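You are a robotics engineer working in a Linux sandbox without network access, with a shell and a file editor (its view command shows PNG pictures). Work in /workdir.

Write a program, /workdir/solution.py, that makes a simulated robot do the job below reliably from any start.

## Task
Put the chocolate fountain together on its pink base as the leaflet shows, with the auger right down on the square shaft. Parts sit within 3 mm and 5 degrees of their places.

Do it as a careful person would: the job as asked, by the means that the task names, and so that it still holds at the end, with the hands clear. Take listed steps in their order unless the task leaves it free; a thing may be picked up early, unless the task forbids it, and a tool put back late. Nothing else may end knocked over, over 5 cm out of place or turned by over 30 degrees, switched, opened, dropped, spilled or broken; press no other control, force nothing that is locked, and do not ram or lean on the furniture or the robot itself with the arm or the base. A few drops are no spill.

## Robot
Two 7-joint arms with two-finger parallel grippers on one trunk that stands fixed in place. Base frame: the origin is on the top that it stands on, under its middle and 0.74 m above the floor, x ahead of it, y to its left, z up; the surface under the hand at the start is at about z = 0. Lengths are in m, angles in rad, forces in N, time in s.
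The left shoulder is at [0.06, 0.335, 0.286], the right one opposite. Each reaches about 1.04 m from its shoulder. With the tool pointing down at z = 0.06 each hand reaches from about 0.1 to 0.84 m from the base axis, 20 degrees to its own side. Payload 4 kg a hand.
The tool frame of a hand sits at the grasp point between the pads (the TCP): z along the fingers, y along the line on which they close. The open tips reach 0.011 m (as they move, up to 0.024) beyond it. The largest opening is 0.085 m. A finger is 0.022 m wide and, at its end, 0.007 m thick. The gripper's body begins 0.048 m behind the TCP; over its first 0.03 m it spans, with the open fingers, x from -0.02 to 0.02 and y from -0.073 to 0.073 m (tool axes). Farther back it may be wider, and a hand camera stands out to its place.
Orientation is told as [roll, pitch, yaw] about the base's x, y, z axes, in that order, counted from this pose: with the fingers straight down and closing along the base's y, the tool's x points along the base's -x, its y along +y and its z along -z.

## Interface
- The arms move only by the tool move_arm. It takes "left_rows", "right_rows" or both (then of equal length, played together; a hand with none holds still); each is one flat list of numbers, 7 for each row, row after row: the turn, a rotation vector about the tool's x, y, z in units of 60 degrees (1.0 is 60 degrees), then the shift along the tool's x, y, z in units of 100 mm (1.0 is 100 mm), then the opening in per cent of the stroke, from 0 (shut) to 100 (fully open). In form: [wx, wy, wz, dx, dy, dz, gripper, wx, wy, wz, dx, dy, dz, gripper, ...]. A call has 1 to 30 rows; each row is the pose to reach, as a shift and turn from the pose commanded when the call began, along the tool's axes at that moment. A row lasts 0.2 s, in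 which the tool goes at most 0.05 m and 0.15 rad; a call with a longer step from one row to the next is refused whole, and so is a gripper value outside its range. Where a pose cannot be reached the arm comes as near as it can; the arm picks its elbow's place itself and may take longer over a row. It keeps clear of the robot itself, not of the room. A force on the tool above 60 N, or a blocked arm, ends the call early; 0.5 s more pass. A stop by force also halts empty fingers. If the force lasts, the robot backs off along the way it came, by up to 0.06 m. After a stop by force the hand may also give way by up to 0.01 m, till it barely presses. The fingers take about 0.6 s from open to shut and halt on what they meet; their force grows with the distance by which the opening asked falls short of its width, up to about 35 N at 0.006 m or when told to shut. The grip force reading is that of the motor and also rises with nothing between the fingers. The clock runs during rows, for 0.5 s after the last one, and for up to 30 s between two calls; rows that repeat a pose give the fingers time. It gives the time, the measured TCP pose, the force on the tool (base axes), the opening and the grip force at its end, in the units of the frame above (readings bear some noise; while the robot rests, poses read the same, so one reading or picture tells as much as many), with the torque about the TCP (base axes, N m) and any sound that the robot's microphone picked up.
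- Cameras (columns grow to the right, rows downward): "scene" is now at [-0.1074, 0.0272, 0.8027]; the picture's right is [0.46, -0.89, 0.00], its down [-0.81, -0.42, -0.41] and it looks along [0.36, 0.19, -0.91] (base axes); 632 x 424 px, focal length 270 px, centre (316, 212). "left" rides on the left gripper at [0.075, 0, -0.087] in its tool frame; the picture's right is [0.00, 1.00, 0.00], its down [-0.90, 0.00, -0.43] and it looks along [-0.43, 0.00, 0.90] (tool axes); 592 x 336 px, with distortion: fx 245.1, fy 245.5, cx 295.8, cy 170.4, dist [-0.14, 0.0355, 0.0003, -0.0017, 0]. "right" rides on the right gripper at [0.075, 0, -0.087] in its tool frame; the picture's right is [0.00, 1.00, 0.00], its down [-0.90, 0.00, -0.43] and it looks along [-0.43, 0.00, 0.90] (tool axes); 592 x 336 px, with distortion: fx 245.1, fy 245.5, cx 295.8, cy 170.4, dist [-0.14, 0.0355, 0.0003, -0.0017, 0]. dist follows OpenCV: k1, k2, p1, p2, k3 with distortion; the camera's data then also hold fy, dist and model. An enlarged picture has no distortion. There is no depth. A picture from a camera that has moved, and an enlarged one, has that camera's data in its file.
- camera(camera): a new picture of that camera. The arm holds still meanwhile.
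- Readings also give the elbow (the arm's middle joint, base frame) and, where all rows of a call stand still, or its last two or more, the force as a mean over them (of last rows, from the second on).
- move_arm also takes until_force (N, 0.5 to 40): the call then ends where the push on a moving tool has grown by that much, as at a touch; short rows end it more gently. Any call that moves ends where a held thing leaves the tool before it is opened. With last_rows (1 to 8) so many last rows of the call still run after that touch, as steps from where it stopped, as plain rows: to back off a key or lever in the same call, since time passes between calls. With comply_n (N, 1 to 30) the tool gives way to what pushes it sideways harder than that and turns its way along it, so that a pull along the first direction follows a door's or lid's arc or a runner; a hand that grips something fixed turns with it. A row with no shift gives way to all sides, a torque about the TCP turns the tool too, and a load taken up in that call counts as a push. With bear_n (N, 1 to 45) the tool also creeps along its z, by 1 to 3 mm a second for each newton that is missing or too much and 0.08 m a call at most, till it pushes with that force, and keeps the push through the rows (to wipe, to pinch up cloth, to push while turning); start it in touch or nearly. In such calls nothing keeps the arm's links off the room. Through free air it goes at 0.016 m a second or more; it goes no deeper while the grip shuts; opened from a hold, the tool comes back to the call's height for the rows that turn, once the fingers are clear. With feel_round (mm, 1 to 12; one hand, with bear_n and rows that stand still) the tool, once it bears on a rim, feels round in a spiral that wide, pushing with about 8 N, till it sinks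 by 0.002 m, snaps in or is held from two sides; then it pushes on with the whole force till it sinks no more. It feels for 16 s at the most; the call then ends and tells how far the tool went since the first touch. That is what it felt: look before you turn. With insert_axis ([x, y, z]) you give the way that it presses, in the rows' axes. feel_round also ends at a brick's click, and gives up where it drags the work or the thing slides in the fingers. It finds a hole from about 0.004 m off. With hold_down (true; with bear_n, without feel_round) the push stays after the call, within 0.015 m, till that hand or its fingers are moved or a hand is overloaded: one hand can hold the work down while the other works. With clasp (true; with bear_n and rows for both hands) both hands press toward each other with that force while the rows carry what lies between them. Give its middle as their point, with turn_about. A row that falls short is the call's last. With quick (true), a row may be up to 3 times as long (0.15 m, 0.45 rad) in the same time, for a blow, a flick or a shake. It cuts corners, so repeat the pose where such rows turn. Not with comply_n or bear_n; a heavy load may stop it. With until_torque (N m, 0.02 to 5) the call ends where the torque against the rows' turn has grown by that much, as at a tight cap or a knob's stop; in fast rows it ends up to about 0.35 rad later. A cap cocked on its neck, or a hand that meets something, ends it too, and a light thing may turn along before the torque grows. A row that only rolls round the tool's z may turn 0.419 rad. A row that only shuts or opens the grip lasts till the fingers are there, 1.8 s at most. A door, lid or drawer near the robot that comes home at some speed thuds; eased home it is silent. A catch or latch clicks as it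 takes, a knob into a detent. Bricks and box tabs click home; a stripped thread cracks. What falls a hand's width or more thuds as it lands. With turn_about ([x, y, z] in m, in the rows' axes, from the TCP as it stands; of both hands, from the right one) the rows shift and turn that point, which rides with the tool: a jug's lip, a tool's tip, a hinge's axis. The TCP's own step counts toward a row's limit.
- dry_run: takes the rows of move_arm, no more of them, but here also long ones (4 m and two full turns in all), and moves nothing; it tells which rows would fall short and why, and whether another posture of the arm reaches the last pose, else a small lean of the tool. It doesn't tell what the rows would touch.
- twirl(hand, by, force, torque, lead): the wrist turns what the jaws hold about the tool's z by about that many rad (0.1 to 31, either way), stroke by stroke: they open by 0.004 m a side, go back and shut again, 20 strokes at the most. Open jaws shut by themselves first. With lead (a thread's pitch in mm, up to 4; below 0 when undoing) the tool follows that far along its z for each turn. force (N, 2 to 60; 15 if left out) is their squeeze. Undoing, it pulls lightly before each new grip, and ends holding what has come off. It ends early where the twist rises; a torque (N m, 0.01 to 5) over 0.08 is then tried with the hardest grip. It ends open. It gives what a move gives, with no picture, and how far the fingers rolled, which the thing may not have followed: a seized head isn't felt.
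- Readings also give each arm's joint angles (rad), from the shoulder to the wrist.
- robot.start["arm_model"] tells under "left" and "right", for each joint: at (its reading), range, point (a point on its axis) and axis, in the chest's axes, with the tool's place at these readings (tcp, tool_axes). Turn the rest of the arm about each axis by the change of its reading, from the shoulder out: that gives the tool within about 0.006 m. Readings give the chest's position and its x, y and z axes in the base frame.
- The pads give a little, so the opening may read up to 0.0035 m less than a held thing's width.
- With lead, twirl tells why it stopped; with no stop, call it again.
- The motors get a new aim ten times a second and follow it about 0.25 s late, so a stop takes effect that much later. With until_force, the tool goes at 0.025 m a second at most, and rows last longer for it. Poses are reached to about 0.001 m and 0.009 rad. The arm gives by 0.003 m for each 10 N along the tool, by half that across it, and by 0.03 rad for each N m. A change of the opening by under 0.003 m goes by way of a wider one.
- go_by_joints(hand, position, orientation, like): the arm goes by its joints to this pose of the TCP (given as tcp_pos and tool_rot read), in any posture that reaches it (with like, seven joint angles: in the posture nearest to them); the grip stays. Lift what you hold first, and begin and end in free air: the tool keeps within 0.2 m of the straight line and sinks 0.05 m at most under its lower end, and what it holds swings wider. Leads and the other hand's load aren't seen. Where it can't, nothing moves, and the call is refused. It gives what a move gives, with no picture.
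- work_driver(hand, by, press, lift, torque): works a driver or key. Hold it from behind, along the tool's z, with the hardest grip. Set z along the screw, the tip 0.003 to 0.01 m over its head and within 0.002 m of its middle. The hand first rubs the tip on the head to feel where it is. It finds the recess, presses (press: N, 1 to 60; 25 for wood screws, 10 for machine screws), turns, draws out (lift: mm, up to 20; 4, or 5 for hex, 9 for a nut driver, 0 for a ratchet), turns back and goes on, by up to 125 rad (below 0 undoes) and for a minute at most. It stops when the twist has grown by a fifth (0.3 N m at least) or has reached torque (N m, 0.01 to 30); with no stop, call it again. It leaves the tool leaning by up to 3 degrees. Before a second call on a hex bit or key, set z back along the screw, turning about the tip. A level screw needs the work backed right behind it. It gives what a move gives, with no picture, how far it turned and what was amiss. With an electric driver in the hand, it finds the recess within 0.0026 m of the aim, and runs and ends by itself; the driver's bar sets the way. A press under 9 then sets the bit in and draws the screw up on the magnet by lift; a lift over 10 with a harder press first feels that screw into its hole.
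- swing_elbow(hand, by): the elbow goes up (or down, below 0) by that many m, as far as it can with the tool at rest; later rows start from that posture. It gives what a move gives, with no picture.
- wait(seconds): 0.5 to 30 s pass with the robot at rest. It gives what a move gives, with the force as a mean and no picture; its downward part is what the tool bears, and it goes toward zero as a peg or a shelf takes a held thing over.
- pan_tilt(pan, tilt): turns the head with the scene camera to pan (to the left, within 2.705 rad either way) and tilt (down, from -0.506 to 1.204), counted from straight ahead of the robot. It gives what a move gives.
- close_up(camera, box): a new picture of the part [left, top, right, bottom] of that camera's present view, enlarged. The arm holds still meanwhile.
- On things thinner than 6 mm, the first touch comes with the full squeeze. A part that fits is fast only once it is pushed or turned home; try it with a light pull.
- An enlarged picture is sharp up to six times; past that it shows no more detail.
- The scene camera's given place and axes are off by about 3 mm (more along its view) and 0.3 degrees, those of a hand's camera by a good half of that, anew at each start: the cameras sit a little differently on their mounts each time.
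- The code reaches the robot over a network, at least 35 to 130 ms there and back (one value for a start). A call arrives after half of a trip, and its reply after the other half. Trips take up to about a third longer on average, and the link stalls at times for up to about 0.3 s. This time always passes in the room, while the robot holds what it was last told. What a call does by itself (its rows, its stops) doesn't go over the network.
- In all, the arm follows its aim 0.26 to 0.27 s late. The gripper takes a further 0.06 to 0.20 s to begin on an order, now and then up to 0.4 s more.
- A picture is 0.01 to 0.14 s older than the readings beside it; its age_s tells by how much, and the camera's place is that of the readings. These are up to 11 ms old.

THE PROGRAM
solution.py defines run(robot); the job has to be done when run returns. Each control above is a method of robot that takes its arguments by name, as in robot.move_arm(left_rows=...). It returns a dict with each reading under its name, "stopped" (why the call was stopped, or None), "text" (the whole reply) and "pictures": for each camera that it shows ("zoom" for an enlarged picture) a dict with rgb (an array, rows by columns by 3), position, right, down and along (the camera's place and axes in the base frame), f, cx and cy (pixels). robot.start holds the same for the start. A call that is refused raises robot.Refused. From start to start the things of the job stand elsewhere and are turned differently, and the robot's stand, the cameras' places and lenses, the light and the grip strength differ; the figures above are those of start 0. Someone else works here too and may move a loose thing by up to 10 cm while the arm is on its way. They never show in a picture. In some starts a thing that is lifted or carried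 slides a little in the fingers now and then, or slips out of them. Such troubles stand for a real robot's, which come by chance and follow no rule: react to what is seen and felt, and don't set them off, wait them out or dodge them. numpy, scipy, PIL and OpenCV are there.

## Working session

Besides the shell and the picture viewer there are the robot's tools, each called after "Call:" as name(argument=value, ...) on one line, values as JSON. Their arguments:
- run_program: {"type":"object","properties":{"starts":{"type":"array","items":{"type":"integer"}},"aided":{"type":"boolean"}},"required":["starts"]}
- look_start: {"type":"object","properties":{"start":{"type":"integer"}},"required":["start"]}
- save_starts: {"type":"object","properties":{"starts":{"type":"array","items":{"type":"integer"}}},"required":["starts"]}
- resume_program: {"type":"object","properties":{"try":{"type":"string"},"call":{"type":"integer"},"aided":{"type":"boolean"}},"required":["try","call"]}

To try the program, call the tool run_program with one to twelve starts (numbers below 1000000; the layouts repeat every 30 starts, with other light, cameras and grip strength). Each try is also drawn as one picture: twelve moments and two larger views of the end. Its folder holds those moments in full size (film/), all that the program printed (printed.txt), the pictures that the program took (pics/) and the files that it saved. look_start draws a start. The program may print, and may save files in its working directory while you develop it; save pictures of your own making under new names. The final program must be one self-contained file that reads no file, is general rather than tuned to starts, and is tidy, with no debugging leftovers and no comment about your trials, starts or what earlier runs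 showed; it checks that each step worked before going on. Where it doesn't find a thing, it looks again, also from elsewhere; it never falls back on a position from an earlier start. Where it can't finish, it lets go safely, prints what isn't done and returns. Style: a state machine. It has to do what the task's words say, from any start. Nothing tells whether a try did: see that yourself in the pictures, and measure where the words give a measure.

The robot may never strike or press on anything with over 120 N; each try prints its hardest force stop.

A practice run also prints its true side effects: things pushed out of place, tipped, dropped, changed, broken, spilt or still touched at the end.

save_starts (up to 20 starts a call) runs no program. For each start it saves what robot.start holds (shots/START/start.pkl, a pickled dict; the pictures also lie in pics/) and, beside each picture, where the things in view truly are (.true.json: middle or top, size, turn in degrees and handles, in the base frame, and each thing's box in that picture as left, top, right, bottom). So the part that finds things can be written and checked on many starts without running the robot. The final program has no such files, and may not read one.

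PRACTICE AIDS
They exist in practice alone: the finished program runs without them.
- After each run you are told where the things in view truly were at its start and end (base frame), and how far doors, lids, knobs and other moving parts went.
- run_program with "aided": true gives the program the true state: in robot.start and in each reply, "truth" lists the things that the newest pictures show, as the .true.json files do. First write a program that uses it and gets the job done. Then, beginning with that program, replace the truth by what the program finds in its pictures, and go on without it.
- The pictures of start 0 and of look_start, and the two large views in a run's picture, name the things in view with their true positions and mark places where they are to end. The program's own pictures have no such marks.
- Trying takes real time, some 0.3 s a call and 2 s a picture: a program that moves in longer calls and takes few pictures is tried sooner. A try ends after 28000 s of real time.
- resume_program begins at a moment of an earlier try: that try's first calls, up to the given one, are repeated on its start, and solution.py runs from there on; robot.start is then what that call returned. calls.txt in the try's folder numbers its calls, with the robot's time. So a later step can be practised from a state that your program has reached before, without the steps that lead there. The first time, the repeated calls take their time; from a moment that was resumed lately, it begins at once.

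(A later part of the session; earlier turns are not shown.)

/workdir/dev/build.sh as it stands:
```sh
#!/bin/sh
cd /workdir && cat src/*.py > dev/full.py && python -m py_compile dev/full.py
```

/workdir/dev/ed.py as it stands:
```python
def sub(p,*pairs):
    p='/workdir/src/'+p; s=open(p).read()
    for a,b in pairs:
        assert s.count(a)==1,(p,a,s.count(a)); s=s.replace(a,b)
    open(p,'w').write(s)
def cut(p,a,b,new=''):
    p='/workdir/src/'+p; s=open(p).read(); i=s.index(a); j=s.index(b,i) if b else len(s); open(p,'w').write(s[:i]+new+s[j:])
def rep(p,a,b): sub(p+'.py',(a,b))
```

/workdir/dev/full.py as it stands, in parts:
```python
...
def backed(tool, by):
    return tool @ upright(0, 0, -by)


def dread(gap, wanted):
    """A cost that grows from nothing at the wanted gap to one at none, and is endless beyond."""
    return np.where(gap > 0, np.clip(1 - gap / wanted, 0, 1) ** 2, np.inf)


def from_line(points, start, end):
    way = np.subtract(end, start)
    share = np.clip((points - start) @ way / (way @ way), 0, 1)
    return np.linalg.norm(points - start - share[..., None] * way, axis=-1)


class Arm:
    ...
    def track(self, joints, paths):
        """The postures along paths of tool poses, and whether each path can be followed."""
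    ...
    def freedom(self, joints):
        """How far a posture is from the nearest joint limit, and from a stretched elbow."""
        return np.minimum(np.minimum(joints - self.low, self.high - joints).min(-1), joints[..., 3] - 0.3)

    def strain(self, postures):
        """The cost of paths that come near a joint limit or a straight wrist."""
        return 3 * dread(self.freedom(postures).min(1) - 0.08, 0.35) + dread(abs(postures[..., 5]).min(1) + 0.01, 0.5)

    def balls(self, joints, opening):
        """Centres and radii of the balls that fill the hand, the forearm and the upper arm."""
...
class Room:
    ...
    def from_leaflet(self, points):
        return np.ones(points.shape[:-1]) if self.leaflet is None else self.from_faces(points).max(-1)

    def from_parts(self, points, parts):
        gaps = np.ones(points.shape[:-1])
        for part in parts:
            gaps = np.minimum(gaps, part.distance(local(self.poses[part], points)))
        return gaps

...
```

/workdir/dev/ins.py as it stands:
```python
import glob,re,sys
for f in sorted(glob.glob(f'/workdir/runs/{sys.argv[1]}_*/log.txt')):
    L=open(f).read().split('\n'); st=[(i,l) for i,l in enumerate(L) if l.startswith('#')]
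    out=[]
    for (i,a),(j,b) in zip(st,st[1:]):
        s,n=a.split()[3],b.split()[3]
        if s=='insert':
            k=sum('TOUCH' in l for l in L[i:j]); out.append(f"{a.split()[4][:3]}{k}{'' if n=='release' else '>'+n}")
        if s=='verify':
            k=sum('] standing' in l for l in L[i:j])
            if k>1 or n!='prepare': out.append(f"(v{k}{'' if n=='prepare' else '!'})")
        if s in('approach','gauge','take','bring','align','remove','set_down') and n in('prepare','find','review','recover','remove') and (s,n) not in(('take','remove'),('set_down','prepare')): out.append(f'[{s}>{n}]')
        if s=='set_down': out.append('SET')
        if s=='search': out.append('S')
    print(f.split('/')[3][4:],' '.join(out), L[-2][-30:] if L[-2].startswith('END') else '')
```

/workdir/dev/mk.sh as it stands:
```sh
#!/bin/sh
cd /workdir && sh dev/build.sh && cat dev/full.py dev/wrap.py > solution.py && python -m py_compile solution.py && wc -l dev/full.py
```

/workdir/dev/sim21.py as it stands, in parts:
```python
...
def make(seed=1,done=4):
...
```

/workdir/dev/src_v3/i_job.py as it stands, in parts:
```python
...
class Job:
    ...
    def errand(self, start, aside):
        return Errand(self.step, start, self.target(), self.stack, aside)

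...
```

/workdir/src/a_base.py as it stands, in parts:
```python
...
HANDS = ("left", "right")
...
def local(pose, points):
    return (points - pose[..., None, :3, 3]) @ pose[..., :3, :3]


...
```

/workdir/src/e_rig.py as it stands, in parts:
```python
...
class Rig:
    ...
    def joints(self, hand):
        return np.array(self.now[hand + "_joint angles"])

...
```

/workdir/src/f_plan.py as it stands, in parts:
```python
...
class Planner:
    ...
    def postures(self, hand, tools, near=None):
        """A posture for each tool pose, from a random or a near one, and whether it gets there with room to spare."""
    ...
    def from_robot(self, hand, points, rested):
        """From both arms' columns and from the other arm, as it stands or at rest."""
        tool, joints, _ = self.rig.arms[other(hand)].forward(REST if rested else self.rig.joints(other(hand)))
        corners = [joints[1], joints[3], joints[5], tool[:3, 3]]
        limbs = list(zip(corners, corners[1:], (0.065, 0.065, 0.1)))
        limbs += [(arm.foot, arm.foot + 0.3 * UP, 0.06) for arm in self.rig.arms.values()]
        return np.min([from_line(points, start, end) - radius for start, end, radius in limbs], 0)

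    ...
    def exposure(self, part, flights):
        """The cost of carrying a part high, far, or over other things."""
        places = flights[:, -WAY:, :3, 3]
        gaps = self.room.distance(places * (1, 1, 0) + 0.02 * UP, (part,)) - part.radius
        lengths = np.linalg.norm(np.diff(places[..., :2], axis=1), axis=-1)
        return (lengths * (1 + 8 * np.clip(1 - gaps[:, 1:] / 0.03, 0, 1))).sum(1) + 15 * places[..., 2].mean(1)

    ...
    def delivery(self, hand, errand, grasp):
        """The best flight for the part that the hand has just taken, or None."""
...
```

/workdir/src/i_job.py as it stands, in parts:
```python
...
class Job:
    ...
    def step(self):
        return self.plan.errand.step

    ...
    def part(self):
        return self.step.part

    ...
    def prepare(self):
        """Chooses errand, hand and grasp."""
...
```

```bash
cd /workdir; grep -H "   plan " runs/03[4-9]_*/log.txt runs/04*/log.txt | awk '{for(i=1;i<=NF;i++) if($i=="cost") print $(i+1), $0}' | sort -rn | head -14; grep -H "   plan " runs/03[4-9]_*/log.txt runs/04*/log.txt | wc -l; sed -n 228,270p src/b_parts.py
cd dev; cat > s5.py <<'EOF'
from sim21 import *
for seed,done in((0,3),(1,3),(3,3),(5,4)):
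    j=make(seed,done); j.calibrations=dict.fromkeys(HANDS,0); j.eyes.gone=lambda p:[]
    j.prepare(); p=j.plan; h=p.hand; arm=j.rig.arms[h]; room=j.room
    T=p.errand.start@p.grasp; Q=arm.track(p.joints[None],np.array([[backed(T,.09),backed(T,.05),T]]))[0][0]
    j.rig.now[h+'_joint angles']=Q[-1]
    f=j.planner.delivery(h,p.errand,p.grasp); print(j.part.name,h,p.cost,p.errand.aside,f is None)
    if f is None: continue
    Q2=arm.track(Q[-1:],(f@p.grasp)[None])[0][0]
    for q in(Q,Q2):
        c,r=arm.balls(q,j.step.spread); x,y,z=np.moveaxis(local(room.table,c),-1,0)
        d=dict(pole=np.min([from_line(c,s,e)-R for s,e,R in room.POLE],0),far=np.maximum(.43-x,z-.33),end=.635-abs(y),leaf=room.from_leaflet(c),parts=room.from_parts(c,[k for k in room.poses if k is not j.part]),z=z)
        print('   ',{k:round(float((v-r).min()),3) for k,v in d.items()},'robot',(j.planner.from_robot(h,c,True)-r)[:,:-6].min().round(3),'free',arm.freedom(q).min().round(2),'strain',arm.strain(q[None]))
    print('    exposure',j.planner.exposure(j.part,f[None]))
EOF
python s5.py
```

```text
17.77 runs/041_start189/log.txt:   plan crown ASIDE at5 slack9 left cost 17.77 tilt 120
17.46 runs/039_start155/log.txt:   plan tower  at131 slack30 left cost 17.46 tilt 34
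11.61 runs/041_start182/log.txt:   plan stabiliser ASIDE at23 slack24 left cost 11.61 tilt 116
11.43 runs/041_start182/log.txt:   plan stabiliser ASIDE at23 slack24 left cost 11.43 tilt 113
10.58 runs/044_start51/log.txt:   plan large tier  at24 slack30 right cost 10.58 tilt 57
10.52 runs/035_start125/log.txt:   plan tower  at131 slack30 right cost 10.52 tilt 66
10.04 runs/038_start120/log.txt:   plan basin  at6 slack30 right cost 10.04 tilt 26
10.00 runs/034_start95/log.txt:   plan tower  at131 slack30 right cost 10.00 tilt 70
9.79 runs/040_start158/log.txt:   plan large tier  at24 slack30 right cost 9.79 tilt 69
9.69 runs/034_start105/log.txt:   plan tower  at131 slack30 left cost 9.69 tilt 56
9.62 runs/041_start182/log.txt:   plan stabiliser ASIDE at23 slack24 left cost 9.62 tilt 104
9.59 runs/044_start21/log.txt:   plan large tier  at24 slack30 right cost 9.59 tilt 59
9.40 runs/035_start120/log.txt:   plan basin  at6 slack30 left cost 9.40 tilt 45
9.31 runs/039_start135/log.txt:   plan tower  at131 slack30 left cost 9.31 tilt 60
755
SLIM = (AUGER, STABILISER)
PARTS = (BASE, BASIN, AUGER, TOWER, LARGE, MIDDLE, SMALL, CROWN, STABILISER)

# The leans (degrees) in which a part can come to rest on the table.
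RESTS = dict.fromkeys(PARTS, (0, 180)) | {AUGER: (0, 90), TOWER: (0, 90, 180), CROWN: (0, 78, 180),
                                          STABILISER: (0, 114, 180)}


@dataclass(frozen=True)
class Step:
    """One step of the leaflet. Lengths are in mm; seat and entry are heights of the part's foot above the table."""
    part: Part
    seat: float          # where it ends
    entry: float         # where it begins to slip over what is there already
    run: float           # the last stretch above its seat, on which it has nothing to catch on
    play: float          # how far it may be aimed off the middle of what it goes on
    width: float         # between the fingers
    fingertip: float     # the fingers' lowest point above its foot
    tilts: tuple         # the least, the best and the greatest angle (degrees) between fingers and axis
    steady: float        # the lean (degrees) from which it still falls back on its foot
    waists: tuple        # where it can be pinched when it has fallen over: values for fingertip, width and wall
    wall: float = 0      # if the fingers pinch only its wall, how far from its axis their tips are
    slack: float = 30    # by how much the fingers open wider on their way to it

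    def pinched(self, fingertip, width, wall=0):
        return replace(self, fingertip=fingertip, width=width, wall=wall)

    @property
    def spread(self):
        return min(STROKE, (self.width + self.slack) * MM)


STEPS = (Step(BASIN, 56.4, 84, 8, 0.8, 59.5, 6.5, (0, 0, 45), 30, ()),
         Step(AUGER, 69.4, 84, 5, 1.5, 26, 103, (0, 0, 90), 0, ((75, 26), (114, 26), (40, 26))),
         Step(TOWER, 59.7, 235.4, 11, 1.5, 36, 131, (0, 0, 90), 0, ((79, 45.4), (112, 40.6), (42, 49.4), (142, 36))),
         Step(LARGE, 100, 235.4, 18, 0.6, 52.5, 24.5, (56, 62, 70), 66, ((31, 52.5), (19, 5.5, 47))),
         Step(MIDDLE, 138, 235.4, 18, 0.6, 47.5, 21.5, (46, 55, 70), 66, ((28, 47.5), (17, 5.5, 38))),
         Step(SMALL, 172.5, 235.4, 18, 0.6, 42.5, 18.5, (0, 0, 65), 64, ((25, 42.5), (15, 5.5, 29.5))),
         Step(CROWN, 205, 235.4, 6, 0.5, 55.4, 12, (0, 0, 65), 38, ((26, 55.4), (5, 43.6))),
         Step(STABILISER, 218, 235.4, 8, 1.2, 16, 18, (0, 0, 65), 30, ((23, 16),)))
STEP_OF = {step.part: step for step in STEPS}


large tier right 11.242240183886867 False False
    {'pole': 0.067, 'far': 0.014, 'end': 0.084, 'leaf': 0.017, 'parts': 0.044, 'z': 0.03} robot 0.149 free 0.21 strain [1.22]
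    {'pole': 0.067, 'far': 0.053, 'end': 0.085, 'leaf': 0.017, 'parts': 0.037, 'z': 0.03} robot 0.165 free 0.16 strain [1.77]
    exposure [5.28]
large tier right 10.235827656726283 False False
    {'pole': 0.067, 'far': 0.028, 'end': 0.084, 'leaf': 0.024, 'parts': 0.043, 'z': 0.03} robot 0.149 free 0.17 strain [1.63]
    {'pole': 0.067, 'far': 0.061, 'end': 0.084, 'leaf': 0.024, 'parts': 0.037, 'z': 0.03} robot 0.162 free 0.14 strain [2.04]
    exposure [5.27]
large tier right 11.851305675880862 False False
    {'pole': 0.071, 'far': 0.02, 'end': 0.084, 'leaf': 0.01, 'parts': 0.038, 'z': 0.031} robot 0.163 free 0.26 strain [0.69]
    {'pole': 0.071, 'far': 0.033, 'end': 0.084, 'leaf': 0.01, 'parts': 0.031, 'z': 0.031} robot 0.182 free 0.24 strain [0.92]
    exposure [5.28]
middle tier left 19.094166734848763 False False
    {'pole': 0.002, 'far': 0.181, 'end': 0.142, 'leaf': 0.131, 'parts': 0.052, 'z': 0.028} robot 0.003 free 0.52 strain [0.]
    {'pole': 0.002, 'far': 0.15, 'end': 0.142, 'leaf': 0.145, 'parts': 0.052, 'z': 0.028} robot 0.003 free 0.28 strain [0.54]
    exposure [7.22]
```

```bash
cd /workdir/dev; cat > e14.py <<'EOF'
from ed import rep
rep('d_arm', '''        """The cost of paths that come near a joint limit or a straight wrist."""
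        return 3 * dread(self.freedom(postures).min(1) - 0.08, 0.35) + dread(abs(postures[..., 5]).min(1) + 0.01, 0.5)
''', '''        """The cost of paths that come near a joint limit or a straight wrist, or turn the arm to the rear."""
        return (3 * dread(self.freedom(postures).min(1) - 0.08, 0.35) + dread(abs(postures[..., 5]).min(1) + 0.01, 0.5)
                + 6 * np.maximum(abs(postures[..., 0]).max(1) - 1.8, 0))
''')
rep('i_job', '''        for errands in self.errands():
            plans = []
''', '''        plans, just_moved = [], self.plan and self.plan.errand.aside
        for errands in self.errands():
''')
rep('i_job', '''            if np.isfinite(plan.cost):
''', '''            if plan.cost < (np.inf if just_moved or errands[0].aside else AWKWARD):
''')
rep('i_job', '''ASIDES = np''', '''AWKWARD = 14         # the cost of a plan from which the part is rather first stood in a better place
ASIDES = np''')
EOF
python e14.py; cd ..; sh dev/build.sh; cd dev; (timeout 500 python s4.py 0 6 4 > o1.txt & timeout 500 python s4.py 6 12 4; wait; cat o1.txt)
```

```text
6 middle tier approach left aside 3.0 [ 1.23  1.22 -1.44  1.33  0.96  1.63  1.95] [l3 g0.015] [l5 g0.027 lean26 z0.21 out-0.08] landed True [0.4  0.38 0.05] 21
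7 middle tier approach left aside 3.1 [ 1.18  1.21 -1.44  1.38  0.94  1.57  1.78] [l3 g0.013] [l3 g0.017 lean16 z0.32 out-0.17] landed True [0.39 0.38 0.05] 21
8 middle tier approach left aside 3.4 [ 1.36  1.02 -1.02  1.28  0.65  1.48  2.33] x [l3 g0.011] [l4 g0.010 lean29 z0.19 out-0.17] landed True [0.43 0.37 0.05] 21
9 middle tier approach left aside 3.2 [ 1.36  0.91 -0.82  1.35  0.44  1.33  2.24] [l3 g0.017] [l4 g0.013 lean34 z0.20 out-0.17] landed True [0.44 0.38 0.05] 21
10 middle tier approach left aside 3.2 [ 1.32  0.97 -1.01  1.37  0.62  1.38  2.2 ] [l3 g0.018] [l3 g0.026 lean16 z0.36 out-0.15] landed True [0.4  0.37 0.05] 20
11 middle tier approach left aside 3.5 [ 1.27  0.88 -0.94  1.5   0.55  1.21  1.91] [l3 g0.032] [l3 g0.031 lean12 z0.32 out-0.17] landed True [0.44 0.39 0.05] 20
0 middle tier approach left aside 2.8 [ 1.33  0.88 -0.81  1.4   0.42  1.27  2.13] [l3 g0.018] [l3 g0.015 lean16 z0.14 out-0.17] landed True [0.43 0.37 0.05] 22
1 middle tier approach left aside 4.1 [-0.19 -1.15 -2.05  1.48 -0.21  1.15 -1.71] x x [lW5 g0.036] x x x x x x x x [lW6 g0.026 lean107 z0.48 out0.07] landed True [0.46 0.41 0.05] 43
2 middle tier approach left aside 3.4 [ 1.41  0.78 -0.65  1.48  0.32  1.15  2.15] [l3 g0.035] [l5 g0.004 lean15 z0.20 out-0.17] landed True [0.4  0.37 0.05] 19
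3 middle tier approach left aside 3.1 [ 1.4   0.8  -0.6   1.43  0.24  1.2   2.17] [l3 g0.025] [l3 g0.028 lean48 z0.65 out-0.17] landed True [0.44 0.39 0.05] 17
4 middle tier approach left aside 3.8 [ 1.14  1.31 -1.62  1.43  1.07  1.65  1.55] [l3 g0.037] [l4 g0.018 lean35 z0.18 out-0.17] landed True [0.43 0.4  0.05] 22
5 middle tier approach left aside 4.9 [ 1.26  0.85 -1.02  1.6   0.68  1.16  1.75] [l3 g0.039] [l4 g0.015 lean18 z0.17 out-0.16] landed True [0.52 0.39 0.05] 20
```

```bash
cd /workdir/dev; cat > e15.py <<'EOF'
from ed import rep
rep('d_arm', '''        return (3 * dread(self.freedom(postures).min(1) - 0.08, 0.35) + dread(abs(postures[..., 5]).min(1) + 0.01, 0.5)
                + 6 * np.maximum(abs(postures[..., 0]).max(1) - 1.8, 0))
''', '''        rearward = np.maximum(abs(postures[..., 0]) - 1.8, -postures[..., 1] - 0.5).max(1).clip(0)
        return (3 * dread(self.freedom(postures).min(1) - 0.08, 0.35) + dread(abs(postures[..., 5]).min(1) + 0.01, 0.5)
                + 6 * rearward)
''')
EOF
python e15.py; cd ..; sh dev/mk.sh; cp -r src dev/src_v11; awk 'length>120' dev/full.py
```

```text
2226 dev/full.py
```

Call:
run_program(starts=[21,81,111,141,171,201,231,261,155,55,56,40], aided=true)

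```text
start 21: the program ran to its end; ended at 908 s after 422 calls; force stops 0; side effects: none; picture: runs/046_start21/film.png
truly, at the start (base frame, m): fountain base middle [0.296, 0.113, 0.042], turned -35.0 degrees; fountain basin middle [0.337, 0.392, 0.018], turned -173.0 degrees; fountain auger middle [0.546, 0.336, 0.083], turned -155.0 degrees; fountain tower middle [0.646, 0.348, 0.078], turned -87.0 degrees; large fountain tier middle [0.17, -0.013, 0.018], turned -141.0 degrees; middle fountain tier middle [-0.083, -0.108, 0.016], turned -137.0 degrees; small fountain tier middle [0.085, -0.154, 0.015], turned -74.0 degrees; fountain crown middle [0.493, 0.234, 0.014], turned 44.0 degrees; auger stabiliser middle [0.11, 0.129, 0.017], turned 32.0 degrees; leaflet middle [0.536, -0.001, 0.133], turned -136.0 degrees
truly, at the end (base frame, m): fountain base middle [0.296, 0.113, 0.042], turned -35.0 degrees; fountain basin middle [0.295, 0.113, 0.074], turned -146.0 degrees; fountain auger middle [0.295, 0.112, 0.152], turned -125.0 degrees; fountain tower middle [0.296, 0.113, 0.138], turned -152.0 degrees; large fountain tier middle [0.296, 0.113, 0.118], turned -171.0 degrees; middle fountain tier middle [0.297, 0.113, 0.154], turned -57.0 degrees; small fountain tier middle [0.295, 0.112, 0.187], turned -22.0 degrees; fountain crown middle [0.296, 0.112, 0.219], turned 58.0 degrees; auger stabiliser middle [0.296, 0.113, 0.235], turned 73.0 degrees
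The fountain is together.
done 8 real 1 inj 0

start 81: the program ran to its end; ended at 848 s after 368 calls; force stops 0; side effects: none; picture: runs/046_start81/film.png
truly, at the start (base frame, m): fountain base middle [0.296, 0.113, 0.042], turned -35.0 degrees; fountain basin middle [0.337, 0.392, 0.018], turned -173.0 degrees; fountain auger middle [0.546, 0.336, 0.083], turned -155.0 degrees; fountain tower middle [0.646, 0.348, 0.078], turned -87.0 degrees; large fountain tier middle [0.17, -0.013, 0.018], turned -141.0 degrees; middle fountain tier middle [-0.083, -0.108, 0.016], turned -137.0 degrees; small fountain tier middle [0.085, -0.154, 0.015], turned -74.0 degrees; fountain crown middle [0.493, 0.234, 0.014], turned 44.0 degrees; auger stabiliser middle [0.11, 0.129, 0.017], turned 32.0 degrees; leaflet middle [0.536, -0.001, 0.133], turned -136.0 degrees
truly, at the end (base frame, m): fountain base middle [0.296, 0.113, 0.042], turned -35.0 degrees; fountain basin middle [0.296, 0.112, 0.074], turned -109.0 degrees; fountain auger middle [0.296, 0.113, 0.152], turned 144.0 degrees; fountain tower middle [0.296, 0.113, 0.138], turned -162.0 degrees; large fountain tier middle [0.296, 0.113, 0.118], turned -171.0 degrees; middle fountain tier middle [0.296, 0.113, 0.154], turned -62.0 degrees; small fountain tier middle [0.296, 0.113, 0.187], turned -23.0 degrees; fountain crown middle [0.297, 0.112, 0.219], turned 38.0 degrees; auger stabiliser middle [0.297, 0.113, 0.235], turned 8.0 degrees
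The fountain is together.
done 8 real 0 inj 0

start 111: the program ran to its end; ended at 871 s after 395 calls; force stops 0; side effects: none; picture: runs/046_start111/film.png
truly, at the start (base frame, m): fountain base middle [0.296, 0.113, 0.042], turned -35.0 degrees; fountain basin middle [0.337, 0.392, 0.018], turned -173.0 degrees; fountain auger middle [0.546, 0.336, 0.083], turned -155.0 degrees; fountain tower middle [0.646, 0.348, 0.078], turned -87.0 degrees; large fountain tier middle [0.17, -0.013, 0.018], turned -141.0 degrees; middle fountain tier middle [-0.083, -0.108, 0.016], turned -137.0 degrees; small fountain tier middle [0.085, -0.154, 0.015], turned -74.0 degrees; fountain crown middle [0.493, 0.234, 0.014], turned 44.0 degrees; auger stabiliser middle [0.11, 0.129, 0.017], turned 32.0 degrees; leaflet middle [0.536, -0.001, 0.133], turned -136.0 degrees
truly, at the end (base frame, m): fountain base middle [0.252, 0.163, 0.042], turned -40.0 degrees; fountain basin middle [0.252, 0.163, 0.074], turned -92.0 degrees; fountain auger middle [0.252, 0.163, 0.152], turned -130.0 degrees; fountain tower middle [0.252, 0.164, 0.138], turned -167.0 degrees; large fountain tier middle [0.252, 0.164, 0.118], turned 165.0 degrees; middle fountain tier middle [0.252, 0.163, 0.154], turned -170.0 degrees; small fountain tier middle [0.252, 0.163, 0.187], turned -49.0 degrees; fountain crown middle [0.252, 0.163, 0.219], turned -48.0 degrees; auger stabiliser middle [0.252, 0.162, 0.235], turned 29.0 degrees
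The fountain is together.
done 8 real 1 inj 0

start 141: the program ran to its end; ended at 758 s after 324 calls; force stops 0; side effects: none; picture: runs/046_start141/film.png
truly, at the start (base frame, m): fountain base middle [0.296, 0.113, 0.042], turned -35.0 degrees; fountain basin middle [0.337, 0.392, 0.018], turned -173.0 degrees; fountain auger middle [0.546, 0.336, 0.083], turned -155.0 degrees; fountain tower middle [0.646, 0.348, 0.078], turned -87.0 degrees; large fountain tier middle [0.17, -0.013, 0.018], turned -141.0 degrees; middle fountain tier middle [-0.083, -0.108, 0.016], turned -137.0 degrees; small fountain tier middle [0.085, -0.154, 0.015], turned -74.0 degrees; fountain crown middle [0.493, 0.234, 0.014], turned 44.0 degrees; auger stabiliser middle [0.11, 0.129, 0.017], turned 32.0 degrees; leaflet middle [0.536, -0.001, 0.133], turned -136.0 degrees
truly, at the end (base frame, m): fountain base middle [0.296, 0.113, 0.042], turned -35.0 degrees; fountain basin middle [0.295, 0.113, 0.074], turned -104.0 degrees; fountain auger middle [0.296, 0.113, 0.152], turned -125.0 degrees; fountain tower middle [0.295, 0.113, 0.138], turned -128.0 degrees; large fountain tier middle [0.296, 0.113, 0.118], turned -162.0 degrees; middle fountain tier middle [0.296, 0.113, 0.154], turned 166.0 degrees; small fountain tier middle [0.296, 0.113, 0.187], turned -39.0 degrees; fountain crown middle [0.295, 0.113, 0.219], turned -6.0 degrees; auger stabiliser middle [0.295, 0.113, 0.235], turned -34.0 degrees
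The fountain is together.
done 8 real 0 inj 0

start 171: the program ran to its end; ended at 973 s after 445 calls; force stops 0; side effects: none; picture: runs/046_start171/film.png
truly, at the start (base frame, m): fountain base middle [0.296, 0.113, 0.042], turned -35.0 degrees; fountain basin middle [0.337, 0.392, 0.018], turned -173.0 degrees; fountain auger middle [0.546, 0.336, 0.083], turned -155.0 degrees; fountain tower middle [0.646, 0.348, 0.078], turned -87.0 degrees; large fountain tier middle [0.17, -0.013, 0.018], turned -141.0 degrees; middle fountain tier middle [-0.083, -0.108, 0.016], turned -137.0 degrees; small fountain tier middle [0.085, -0.154, 0.015], turned -74.0 degrees; fountain crown middle [0.493, 0.234, 0.014], turned 44.0 degrees; auger stabiliser middle [0.11, 0.129, 0.017], turned 32.0 degrees; leaflet middle [0.536, -0.001, 0.133], turned -136.0 degrees
truly, at the end (base frame, m): fountain base middle [0.296, 0.113, 0.042], turned -35.0 degrees; fountain basin middle [0.296, 0.112, 0.074], turned 173.0 degrees; fountain auger middle [0.296, 0.113, 0.152], turned 146.0 degrees; fountain tower middle [0.296, 0.113, 0.138], turned -92.0 degrees; large fountain tier middle [0.297, 0.114, 0.118], turned -174.0 degrees; middle fountain tier middle [0.296, 0.114, 0.154], turned -87.0 degrees; small fountain tier middle [0.296, 0.113, 0.187], turned -13.0 degrees; fountain crown middle [0.296, 0.113, 0.219], turned 55.0 degrees; auger stabiliser middle [0.296, 0.113, 0.235], turned 9.0 degrees
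The fountain is together.
done 8 real 2 inj 0

start 201: the program ran to its end; ended at 804 s after 349 calls; force stops 0; side effects: none; picture: runs/046_start201/film.png
truly, at the start (base frame, m): fountain base middle [0.296, 0.113, 0.042], turned -35.0 degrees; fountain basin middle [0.337, 0.392, 0.018], turned -173.0 degrees; fountain auger middle [0.546, 0.336, 0.083], turned -155.0 degrees; fountain tower middle [0.646, 0.348, 0.078], turned -87.0 degrees; large fountain tier middle [0.17, -0.013, 0.018], turned -141.0 degrees; middle fountain tier middle [-0.083, -0.108, 0.016], turned -137.0 degrees; small fountain tier middle [0.085, -0.154, 0.015], turned -74.0 degrees; fountain crown middle [0.493, 0.234, 0.014], turned 44.0 degrees; auger stabiliser middle [0.11, 0.129, 0.017], turned 32.0 degrees; leaflet middle [0.536, -0.001, 0.133], turned -136.0 degrees
truly, at the end (base frame, m): fountain base middle [0.296, 0.113, 0.042], turned -35.0 degrees; fountain basin middle [0.296, 0.113, 0.074], turned -105.0 degrees; fountain auger middle [0.296, 0.113, 0.152], turned -125.0 degrees; fountain tower middle [0.296, 0.114, 0.138], turned -100.0 degrees; large fountain tier middle [0.296, 0.114, 0.118], turned -173.0 degrees; middle fountain tier middle [0.296, 0.114, 0.154], turned -113.0 degrees; small fountain tier middle [0.296, 0.113, 0.187], turned -17.0 degrees; fountain crown middle [0.296, 0.114, 0.219], turned -14.0 degrees; auger stabiliser middle [0.297, 0.113, 0.235], turned 26.0 degrees
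The fountain is together.
done 8 real 0 inj 0

start 231: the program ran to its end; ended at 867 s after 405 calls; force stops 0; side effects: none; picture: runs/046_start231/film.png
truly, at the start (base frame, m): fountain base middle [0.296, 0.113, 0.042], turned -35.0 degrees; fountain basin middle [0.337, 0.392, 0.018], turned -173.0 degrees; fountain auger middle [0.546, 0.336, 0.083], turned -155.0 degrees; fountain tower middle [0.646, 0.348, 0.078], turned -87.0 degrees; large fountain tier middle [0.17, -0.013, 0.018], turned -141.0 degrees; middle fountain tier middle [-0.083, -0.108, 0.016], turned -137.0 degrees; small fountain tier middle [0.085, -0.154, 0.015], turned -74.0 degrees; fountain crown middle [0.493, 0.234, 0.014], turned 44.0 degrees; auger stabiliser middle [0.11, 0.129, 0.017], turned 32.0 degrees; leaflet middle [0.536, -0.001, 0.133], turned -136.0 degrees; leaflet middle [0.722, -0.298, 0.133], turned 45.0 degrees
truly, at the end (base frame, m): fountain base middle [0.296, 0.113, 0.042], turned -35.0 degrees; fountain basin middle [0.296, 0.113, 0.074], turned -103.0 degrees; fountain auger middle [0.295, 0.113, 0.152], turned -125.0 degrees; fountain tower middle [0.296, 0.114, 0.138], turned -94.0 degrees; large fountain tier middle [0.296, 0.114, 0.118], turned -171.0 degrees; middle fountain tier middle [0.295, 0.114, 0.154], turned -87.0 degrees; small fountain tier middle [0.296, 0.114, 0.187], turned -62.0 degrees; fountain crown middle [0.296, 0.113, 0.219], turned 60.0 degrees; auger stabiliser middle [0.296, 0.113, 0.235], turned 2.0 degrees
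The fountain is together.
done 8 real 0 inj 0

start 261: the program ran to its end; ended at 905 s after 431 calls; force stops 0; side effects: none; picture: runs/046_start261/film.png
truly, at the start (base frame, m): fountain base middle [0.296, 0.113, 0.042], turned -35.0 degrees; fountain basin middle [0.337, 0.392, 0.018], turned -173.0 degrees; fountain auger middle [0.546, 0.336, 0.083], turned -155.0 degrees; fountain tower middle [0.646, 0.348, 0.078], turned -87.0 degrees; large fountain tier middle [0.17, -0.013, 0.018], turned -141.0 degrees; middle fountain tier middle [-0.083, -0.108, 0.016], turned -137.0 degrees; small fountain tier middle [0.085, -0.154, 0.015], turned -74.0 degrees; fountain crown middle [0.493, 0.234, 0.014], turned 44.0 degrees; auger stabiliser middle [0.11, 0.129, 0.017], turned 32.0 degrees; leaflet middle [0.536, -0.001, 0.133], turned -136.0 degrees
truly, at the end (base frame, m): fountain base middle [0.296, 0.113, 0.042], turned -35.0 degrees; fountain basin middle [0.296, 0.113, 0.074], turned -110.0 degrees; fountain auger middle [0.296, 0.113, 0.152], turned 145.0 degrees; fountain tower middle [0.295, 0.112, 0.138], turned -92.0 degrees; large fountain tier middle [0.295, 0.112, 0.118], turned -176.0 degrees; middle fountain tier middle [0.296, 0.113, 0.154], turned -92.0 degrees; small fountain tier middle [0.296, 0.113, 0.187], turned -10.0 degrees; fountain crown middle [0.295, 0.112, 0.219], turned 99.0 degrees; auger stabiliser middle [0.296, 0.112, 0.235], turned 69.0 degrees
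The fountain is together.
done 8 real 0 inj 0

start 155: the program ran to its end; ended at 847 s after 392 calls; force stops 0; side effects: none; picture: runs/046_start155/film.png
truly, at the start (base frame, m): fountain base middle [0.175, -0.168, 0.042], turned 46.0 degrees; fountain basin middle [0.27, 0.105, 0.018], turned 165.0 degrees; fountain auger middle [0.289, 0.288, 0.083], turned -93.0 degrees; fountain tower middle [0.142, 0.404, 0.078], turned -85.0 degrees; large fountain tier middle [0.461, -0.475, 0.018], turned -67.0 degrees; middle fountain tier middle [0.215, -0.352, 0.016], turned -169.0 degrees; small fountain tier middle [0.297, -0.53, 0.015], turned -127.0 degrees; fountain crown middle [0.426, 0.353, 0.014], turned 46.0 degrees; auger stabiliser middle [0.37, -0.352, 0.017], turned 166.0 degrees; leaflet middle [0.581, -0.139, 0.133], turned -98.0 degrees
truly, at the end (base frame, m): fountain base middle [0.174, -0.168, 0.042], turned 45.0 degrees; fountain basin middle [0.175, -0.167, 0.074], turned 136.0 degrees; fountain auger middle [0.175, -0.168, 0.152], turned -45.0 degrees; fountain tower middle [0.175, -0.168, 0.138], turned -31.0 degrees; large fountain tier middle [0.175, -0.168, 0.118], turned -123.0 degrees; middle fountain tier middle [0.175, -0.168, 0.154], turned -168.0 degrees; small fountain tier middle [0.175, -0.168, 0.187], turned -167.0 degrees; fountain crown middle [0.174, -0.168, 0.219], turned -7.0 degrees; auger stabiliser middle [0.175, -0.168, 0.235], turned 177.0 degrees
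The fountain is together.
done 8 real 0 inj 0

start 55: the program ran to its end; ended at 673 s after 297 calls; force stops 0; side effects: none; picture: runs/046_start55/film.png
truly, at the start (base frame, m): fountain base middle [0.224, -0.096, 0.042], turned -87.0 degrees; fountain basin middle [0.304, 0.12, 0.018], turned -96.0 degrees; fountain auger middle [0.311, 0.362, 0.083], turned -82.0 degrees; fountain tower middle [0.204, 0.312, 0.078], turned -18.0 degrees; large fountain tier middle [0.254, -0.279, 0.018], turned -51.0 degrees; middle fountain tier middle [0.44, -0.413, 0.016], turned 170.0 degrees; small fountain tier middle [0.34, -0.562, 0.015], turned 75.0 degrees; fountain crown middle [0.48, 0.164, 0.014], turned -170.0 degrees; auger stabiliser middle [0.322, -0.462, 0.017], turned -65.0 degrees; leaflet middle [0.553, -0.13, 0.133], turned -89.0 degrees
truly, at the end (base frame, m): fountain base middle [0.224, -0.096, 0.042], turned -87.0 degrees; fountain basin middle [0.224, -0.096, 0.074], turned -51.0 degrees; fountain auger middle [0.225, -0.096, 0.152], turned 3.0 degrees; fountain tower middle [0.224, -0.096, 0.138], turned 2.0 degrees; large fountain tier middle [0.224, -0.097, 0.118], turned -42.0 degrees; middle fountain tier middle [0.225, -0.096, 0.154], turned -90.0 degrees; small fountain tier middle [0.225, -0.097, 0.187], turned 162.0 degrees; fountain crown middle [0.224, -0.096, 0.219], turned -112.0 degrees; auger stabiliser middle [0.225, -0.097, 0.235], turned -55.0 degrees
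The fountain is together.
done 8 real 0 inj 0

start 56: the program ran to its end; ended at 789 s after 361 calls; force stops 0; side effects: none; picture: runs/046_start56/film.png
truly, at the start (base frame, m): fountain base middle [0.243, -0.098, 0.042], turned -88.0 degrees; fountain basin middle [0.171, 0.088, 0.018], turned 171.0 degrees; fountain auger middle [0.392, 0.197, 0.083], turned -97.0 degrees; fountain tower middle [0.219, 0.247, 0.078], turned -19.0 degrees; large fountain tier middle [0.071, -0.158, 0.018], turned 9.0 degrees; middle fountain tier middle [0.332, -0.381, 0.016], turned -113.0 degrees; small fountain tier middle [0.301, -0.6, 0.015], turned 75.0 degrees; fountain crown middle [0.539, 0.237, 0.014], turned 145.0 degrees; auger stabiliser middle [0.144, -0.324, 0.017], turned 11.0 degrees; leaflet middle [0.566, -0.171, 0.133], turned -80.0 degrees
truly, at the end (base frame, m): fountain base middle [0.243, -0.098, 0.042], turned -88.0 degrees; fountain basin middle [0.243, -0.097, 0.074], turned 160.0 degrees; fountain auger middle [0.243, -0.098, 0.152], turned -88.0 degrees; fountain tower middle [0.243, -0.098, 0.138], turned -71.0 degrees; large fountain tier middle [0.244, -0.099, 0.118], turned 120.0 degrees; middle fountain tier middle [0.242, -0.099, 0.154], turned -159.0 degrees; small fountain tier middle [0.243, -0.099, 0.187], turned -159.0 degrees; fountain crown middle [0.243, -0.098, 0.219], turned 120.0 degrees; auger stabiliser middle [0.242, -0.098, 0.235], turned -87.0 degrees
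The fountain is together.
done 8 real 0 inj 0

start 40: the program ran to its end; ended at 715 s after 352 calls; force stops 0; side effects: none; picture: runs/046_start40/film.png
truly, at the start (base frame, m): fountain base middle [0.212, -0.056, 0.042], turned -6.0 degrees; fountain basin middle [0.242, 0.121, 0.018], turned -89.0 degrees; fountain auger middle [0.17, 0.319, 0.083], turned -79.0 degrees; fountain tower middle [0.444, 0.261, 0.078], turned 35.0 degrees; large fountain tier middle [0.179, -0.223, 0.018], turned 93.0 degrees; middle fountain tier middle [0.194, -0.377, 0.016], turned 28.0 degrees; small fountain tier middle [0.356, -0.313, 0.015], turned 72.0 degrees; fountain crown middle [0.327, 0.313, 0.014], turned 97.0 degrees; auger stabiliser middle [0.363, -0.036, 0.017], turned -57.0 degrees; leaflet middle [0.532, -0.062, 0.133], turned -85.0 degrees; leaflet middle [0.871, -0.05, 0.133], turned 90.0 degrees
truly, at the end (base frame, m): fountain base middle [0.212, -0.056, 0.042], turned -6.0 degrees; fountain basin middle [0.212, -0.056, 0.074], turned -50.0 degrees; fountain auger middle [0.212, -0.056, 0.152], turned -6.0 degrees; fountain tower middle [0.212, -0.056, 0.138], turned 125.0 degrees; large fountain tier middle [0.211, -0.056, 0.118], turned 93.0 degrees; middle fountain tier middle [0.212, -0.056, 0.154], turned 9.0 degrees; small fountain tier middle [0.213, -0.056, 0.187], turned 40.0 degrees; fountain crown middle [0.212, -0.056, 0.219], turned 136.0 degrees; auger stabiliser middle [0.213, -0.057, 0.235], turned 0.0 degrees
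The fountain is together.
done 8 real 0 inj 0
```

```bash
cd /workdir; python dev/ins.py 046 | cut -c1-260; grep -H "REFUSED\|MOVED\|REAL DROP\|go_by_joints.*blocked" runs/046_*/log.txt | cut -c1-170; grep -H "   plan " runs/046_*/log.txt | awk '{for(i=1;i<=NF;i++) if($i=="cost" && ($(i+1)>8 || $0~/ASIDE/)) print}' | cut -c10-120
```

```text
start111 bas1 aug2>ease tow1 lar1 SET mid1 [bring>recover] sma1 cro1 sta1 (v1!) sta1 lls 137 pics cpu 117.301351965
start141 bas1 aug2>ease tow1 lar1 SET mid1 sma1 cro1 sta1 lls 100 pics cpu 101.125477255
start155 S bas1 aug2>ease SET tow1 lar1 mid2 sma2 cro1 [approach>find] [approach>prepare] sta1 lls 124 pics cpu 112.631664659
start171 [bring>recover] bas1 aug2>ease tow1 (v1!) tow1 (v1!) tow1 lar1 [set_down>recover] SET mid1 sma1 [approach>find] cro1 sta1 lls 161 pics cpu 150.782881048
start201 bas1 aug2>ease tow1 lar1 SET mid1 sma1 cro1 sta1 (v1!) sta1 18 pics cpu 108.41691650599999
start21 [approach>find] bas1 aug1>ease tow1 lar2 [remove>recover] mid4 sma2 cro1 sta1 (v1!) sta1 (v1!) sta1 39 pics cpu 139.46028993899998
start231 bas1 aug1>ease tow1 lar2 SET mid1 sma3 cro1 sta1 26 pics cpu 133.66244857799998
start261 bas1 aug1>ease tow1 (v1!) tow1 (v1!) tow1 (v1!) tow1 (v1!) tow1 lar1 SET mid1 sma2 cro1 sta1 lls 130 pics cpu 115.160084394
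start40 [approach>find] bas1 aug2>ease tow1 lar1 mid1 sma1 cro1 sta1 (v1!) sta1 alls 118 pics cpu 94.280825493
start55 bas1 aug2>ease tow1 lar1 mid1 sma1 cro1 sta1 (v1!) sta1 alls 100 pics cpu 91.032300499
start56 bas1 aug2>ease tow1 SET lar3 mid3 sma1 cro1 [bring>remove] SET sta1 lls 116 pics cpu 121.110128167
start81 bas1 aug2>ease tow1 lar1 SET mid1 sma1 cro1 sta1 (v1!) sta1 (v1!) sta1 (v1!) sta1 11 pics cpu 115.59711825699999
runs/046_start111/log.txt:   !! MOVED base [0.296, 0.113, 0.042] -> [0.252, 0.163, 0.042] 0
runs/046_start111/log.txt:   #278 !! REAL DROP small tier bring [286.94 -20.95 112.72] y-129 l0.3
runs/046_start155/log.txt:   REFUSED go_by_joints it found no way there; nothing moved
runs/046_start155/log.txt:   !! MOVED stabiliser [0.37, -0.352, 0.017] -> [0.372, -0.418, 0.017] 0
runs/046_start171/log.txt:   #90 !! REAL DROP basin bring [341.21 346.24  50.26] y106 l0.3
runs/046_start171/log.txt:   #279 !! REAL DROP middle tier set_down [404.06 374.67  15.4 ] y-22 l0.2
runs/046_start171/log.txt:   !! MOVED crown [0.493, 0.234, 0.014] -> [0.57, 0.267, 0.014] 0
runs/046_start21/log.txt:   !! MOVED basin [0.337, 0.392, 0.018] -> [0.413, 0.328, 0.018] 0
runs/046_start21/log.txt:   #237 !! REAL DROP middle tier remove [ -83.44 -107.91   35.9 ] y42 l0.4
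runs/046_start40/log.txt:   !! MOVED basin [0.242, 0.121, 0.018] -> [0.32, 0.121, 0.018] 0
runs/046_start81/log.txt:   REFUSED go_by_joints it found no way there; nothing moved
start111/log.txt:   plan middle tier ASIDE at22 slack24 left cost 3.97 tilt 13
start141/log.txt:   plan large tier  at24 slack30 right cost 10.41 tilt 57
start141/log.txt:   plan middle tier ASIDE at22 slack24 left cost 3.18 tilt 13
start155/log.txt:   plan tower ASIDE at131 slack24 left cost 5.10 tilt 67
start171/log.txt:   plan large tier  at24 slack30 right cost 10.07 tilt 61
start171/log.txt:   plan middle tier ASIDE at22 slack24 left cost 3.70 tilt 17
start201/log.txt:   plan large tier  at24 slack30 right cost 9.46 tilt 58
start201/log.txt:   plan middle tier ASIDE at22 slack24 left cost 2.85 tilt 15
start21/log.txt:   plan large tier  at24 slack30 right cost 10.20 tilt 62
start21/log.txt:   plan middle tier ASIDE at22 slack24 left cost 3.96 tilt 13
start21/log.txt:   plan middle tier  at22 slack30 left cost 15.65 tilt 55
start231/log.txt:   plan large tier  at24 slack30 right cost 11.31 tilt 62
start231/log.txt:   plan middle tier ASIDE at22 slack24 left cost 3.63 tilt 17
start261/log.txt:   plan large tier  at24 slack30 right cost 11.42 tilt 59
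start261/log.txt:   plan middle tier ASIDE at22 slack24 left cost 4.09 tilt 8
start56/log.txt:   plan large tier ASIDE at24 slack24 left cost 1.81 tilt 0
start56/log.txt:   plan stabiliser  at18 slack30 right cost 11.38 tilt 58
start81/log.txt:   plan large tier  at24 slack30 right cost 10.24 tilt 62
start81/log.txt:   plan middle tier ASIDE at22 slack24 left cost 6.35 tilt 25
```

```bash
cd /workdir; sh dev/build.sh; cp dev/full.py solution.py; cp dev/full.py dev/final_v11.py; diff dev/final_v10.py solution.py | grep '^>' | cut -c3-; python -m pyflakes solution.py 2>&1 | head; grep -n "open(\|truth\|pickle\|print(" solution.py
```

```text
from itertools import product
def grid(low, high, step):
    """Points at the table's height between two corners."""
    x, y = np.meshgrid(*(np.arange(start, end + 1e-9, step) for start, end in zip(low, high)))
    return np.stack([x.ravel(), y.ravel(), np.zeros(x.size)], -1)


TABLE = np.array([0.8, 1.2])
        """The cost of paths that come near a joint limit or a straight wrist, or turn the arm to the rear."""
        rearward = np.maximum(abs(postures[..., 0]) - 1.8, -postures[..., 1] - 0.5).max(1).clip(0)
        return (3 * dread(self.freedom(postures).min(1) - 0.08, 0.35) + dread(abs(postures[..., 5]).min(1) + 0.01, 0.5)
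                + 6 * rearward)
        self.table = self.leaflet = None
        self.extent = None      # how far the table reaches from its middle, across and along
    def top(self, border, step):
        """Points all over the table top, but for a border."""
        return carry(self.table, grid(border - self.extent, self.extent - border, step))

        (x, y, z), (side, end) = np.moveaxis(local(self.table, points), -1, 0), self.extent
        gaps = [end + 0.035 - abs(y), np.maximum(side + 0.03 - x, z - 0.33), side + 0.23 + x,
    def detours(self, hand, postures, *load):
        """Postures strewn widely round the given ones, each then edged into the clear."""
        postures = self.random.normal(np.repeat(postures, 2, 0), 0.7)
        for _ in range(8):
            tries = np.concatenate([postures[None], self.random.normal(postures, 0.15, (5,) + postures.shape)])
            room = np.minimum(self.gap(hand, tries, *load), self.rig.arms[hand].freedom(tries) - 0.05)
            postures = tries[np.minimum(room, 0.06).argmax(0), np.arange(len(postures))]
        return postures

    def route(self, hand, goal, wide, *load):
        nodes = np.vstack(raised + [self.detours(hand, between, *load) if wide else between])
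            for _ in range(800 if wide else 120):
        places = self.room.top((0.19, 0.15), 0.02)
        places = places[places[:, 0] > 0.14]
    """The pose of the table's middle in which it covers the most green. Its x points to its far side."""
    square, finds = grid((-1.2, -1.2), (1.2, 1.2), 0.01), []
    for yaw in np.arange(-90, 90) * DEG:
        places = square @ about_z(yaw).T
        green = np.float32((picture.table_at(places) > 0.5) & picture.shows(places)).reshape(241, 241)
        shares = cv2.blur(green, (np.rint(100 * TABLE).astype(int) + 1).tolist(), borderType=cv2.BORDER_CONSTANT)
        finds.append((shares.max(), *places[shares.argmax()], yaw))
    share, *pose = max(finds)
    return upright(*pose) if share > 0.3 else None
    places = room.top((0, 0.1), 0.015)
    places = places[(picture.table_at(places) < 0.5) & (places[:, 0] > 0.05)]
        table, board = room.top(0.01, 0.01), carry(room.leaflet, room.LEAFLET)
        places = grid(low, high, step)
        places = places[(abs(local(self.room.table, places))[:, :2] < self.room.extent).all(1)]
        """The free table top, in pieces that suit one enlarged picture each."""
        span = self.room.top(0, 0.1)[:, 1]
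        rows, columns = (-0.25, 0.27, 0.78, 1.2), np.linspace(span.min(), span.max(), 4)
                for near, far in zip(rows, rows[1:]) for low, high in zip(columns, columns[1:])]
AWKWARD = 14         # the cost of a plan from which the part is rather first stood in a better place
    def go(self, hand, goals, *load):
        """Goes to the first of some postures that it finds a way to; by a wide detour only if it must."""
        for wide, goal, _ in product((False, True), goals, range(2)):
            route = self.planner.route(hand, goal, wide, *load)
            if abs(self.rig.joints(hand) - REST).max() > 0.1 and not self.go(hand, [REST]):
                if not self.go(hand, [REST]):
        return self.go(hand, joints[best[:3]])
            if self.go(hand, joints[np.argsort(costs)[:3]]):
        """Parks the arms, within the breadth that they take up anyway, and finds the table and the leaflet."""
        ends = -0.4, 0.4
            ends = min(ends[0], span.min() - 0.065), max(ends[1], span.max() + 0.065)
        self.room.table, self.room.extent = upright(0.3, np.mean(ends)), np.array([0.4, np.ptp(ends) / 2])
            if table is not None:
                self.room.table, self.room.extent = table, TABLE / 2
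        plans, just_moved = [], self.plan and self.plan.errand.aside
            if plan.cost < (np.inf if just_moved or errands[0].aside else AWKWARD):
        if not self.go(hand, [self.plan.joints]):
        if not self.go(self.hand, [self.plan.joints]):
            if self.go(self.hand, self.planner.landing(self.hand, errand, self.grasp), (self.part,), self.grasp):
python3.13: No module named pyflakes
2202:        print("The fountain is together.")
2206:        print(f"Stopped: {reason}. Not put on: {', '.join(part.name for part in PARTS[self.done + 1:]) or 'nothing'}.")
```

```bash
cd /workdir; grep -A22 "plan stabiliser" runs/046_start56/log.txt | head -40 | cut -c1-260; echo; grep -A14 "MOVED stab" runs/046_start155/log.txt | cut -c1-260
```

```text
   plan stabiliser  at18 slack30 right cost 11.38 tilt 58
#314 t678 cpu106 gauge stabiliser right
   [84] standing right crown m0.82 c1.00 dz3.5 [243.64 -97.6  205.07] y-79 l0.0 T[243, -98, 219] z205 y120 l0
#315 t678 cpu106 approach stabiliser right
   [85] standing right stabiliser m0.86 c1.00 dz1.8 [ 144.95 -324.06    0.15] y11 l0.0 T[144, -324, 17] z0 y11 l0
   [86] standing right stabiliser m0.88 c1.00 dz-0.9 [ 145.29 -324.3     0.12] y11 l0.0 T[144, -324, 17] z0 y11 l0
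#323 t708 cpu107 take stabiliser right
   [87] standing scene basin m0.92 c0.58 dz-1.3 [244.3  -97.47  56.4 ] y159 l0.0 T[243, -97, 74] z56 y160 l0
   #325 move_arm right t711 F[ 0.5 -0.5 -0.1] M[ 0.   -0.01 -0.03] o15.6 [ 145.36 -323.54    0.12] y11 l0.0 
#325 t711 cpu108 bring stabiliser right
   nominal [ 145.36 -323.54    0.12] y11 l0.0 mid [ 145.35 -323.53   16.62] T[144, -324, 17] z0 y11 l0 o15.6
#325 t711 cpu111 remove stabiliser right
   #326 move_arm right t716 F[-0.4  1.6  0. ] M[ 0.01  0.   -0.01] o15.6 [ 145.23 -323.45   50.31] y11 l0.1 
   [88] held right stabiliser SLIDESEARCH m0.84 c0.51 dz-0.2 [ 145.2  -323.14   50.31] y11 l0.1 T[144, -323, 67] z50 y11 l0
   #328 go_by_joints right t725 F[ 0.4 -0.5 -0.9] M[ 0.02 -0.02 -0.01] o15.6 [ 518.64 -148.82  232.57] y-92 l34.3 
   #329 go_by_joints right t727 F[-0.1  0.3  0.1] M[0.05 0.02 0.01] o15.6 [339.42 140.57 200.71] y-58 l2.6 
   #330 go_by_joints right t729 F[ 0.9 -0.5 -0.8] M[-0.02 -0.03 -0.02] o15.6 [339.62 139.77  51.01] y-58 l2.6 
   nominal [339.62 139.77  51.01] y-58 l2.6 mid [339.3  140.44  67.5 ] T[338, 142, 67] z50 y-58 l3 o15.6
#330 t729 cpu115 set_down stabiliser right
   [89] held right stabiliser SLIDESEARCH m0.77 c0.51 dz0.3 [339.67 140.7   50.98] y-58 l2.6 T[338, 142, 67] z50 y-58 l3
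   #332 move_arm right t730 F[0.1 0.1 0.5] M[ 0.02 -0.03  0.  ] o15.6 [339.77 141.33  51.07] y-58 l0.4 
   #333 move_arm right t732 F[ 1.  -1.5  0. ] M[-0.02  0.01 -0.04] o15.6 [339.8  140.39  14.78] y-58 l0.3 
   #334 move_arm right t736 F[0.2 0.1 0.5] M[-0.02  0.01  0.02] o15.6 [339.27 141.16   0.1 ] y-58 l0.2 ["stopped in row 15 (right hand): TOUCH"]
--
   plan stabiliser  at18 slack30 right cost 3.37 tilt 0
#338 t739 cpu117 gauge stabiliser right
   [91] standing right crown m0.86 c1.00 dz2.9 [244.21 -98.12 205.14] y-79 l0.0 T[243, -98, 219] z205 y120 l0
#340 t745 cpu117 approach stabiliser right
   [92] standing right stabiliser m0.85 c1.00 dz-0.6 [339.25 141.5   -0.02] y2 l0.0 T[338, 141, 17] z0 y-58 l0
   [93] standing right stabiliser m0.88 c1.00 dz0.5 [339.31 141.43  -0.01] y2 l0.0 T[338, 141, 17] z0 y-58 l0
#348 t757 cpu118 take stabiliser right
   [94] standing scene basin m0.91 c0.58 dz-1.4 [244.31 -97.47  56.4 ] y159 l0.0 T[243, -97, 74] z56 y160 l0
   #350 move_arm right t759 F[-0.5 -0.3  1.4] M[0.02 0.01 0.01] o15.4 [339.63 142.11   0.89] y3 l0.0 
#350 t759 cpu119 bring stabiliser right
   nominal [242.94 -99.2  263.29] y-27 l0.1 mid [242.93 -99.23 279.79] T[243, -98, 279] z262 y-87 l0 o15.4
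#352 t769 cpu119 align stabiliser right
   [95] held right stabiliser SLIDESEARCH m0.61 c0.75 dz-0.2 [243.37 -98.54 263.29] y-27 l0.1 T[243, -98, 279] z262 y-87 l0
   [96] standing scene basin m0.91 c0.58 dz-1.4 [244.29 -97.46  56.4 ] y159 l0.0 T[243, -97, 74] z56 y160 l0
#354 t769 cpu121 insert stabiliser right
   #355 move_arm right t775 F[0.5 0.1 0. ] M[ 0.02 -0.02  0.03] o15.4 [243.04 -97.86 242.89] y-27 l0.1 

   !! MOVED stabiliser [0.37, -0.352, 0.017] -> [0.372, -0.418, 0.017] 0
   [85] standing left stabiliser NONE m0.00 c1.00 dz0.0 [ 372.15 -352.41   -1.43] y41 l0.0 T[372, -418, 17] z0 y170 l0
#340 t751 cpu104 find stabiliser left
   [86] standing scene stabiliser m0.74 c1.00 dz-1.4 [ 371.33 -419.66   -0.04] y170 l0.0 T[372, -418, 17] z0 y170 l0
   scan scene left: [] []
#349 t756 cpu105 prepare stabiliser left
   plan stabiliser  at18 slack30 left cost 3.79 tilt 26
#350 t756 cpu107 gauge stabiliser left
   [87] standing left crown m0.85 c1.00 dz2.5 [ 173.84 -169.18  205.12] y-68 l0.0 T[174, -168, 219] z205 y-7 l0
#353 t765 cpu107 approach stabiliser left
   [88] standing left stabiliser m0.85 c1.00 dz-2.4 [ 371.43 -419.47   -0.09] y170 l0.0 T[372, -418, 17] z0 y170 l0
   [89] standing left stabiliser m0.93 c1.00 dz-1.2 [ 371.33 -419.5    -0.11] y170 l0.0 T[372, -418, 17] z0 y170 l0
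#362 t779 cpu107 prepare stabiliser left
   plan stabiliser  at18 slack30 right cost 3.57 tilt 7
#363 t779 cpu109 gauge stabiliser right
```

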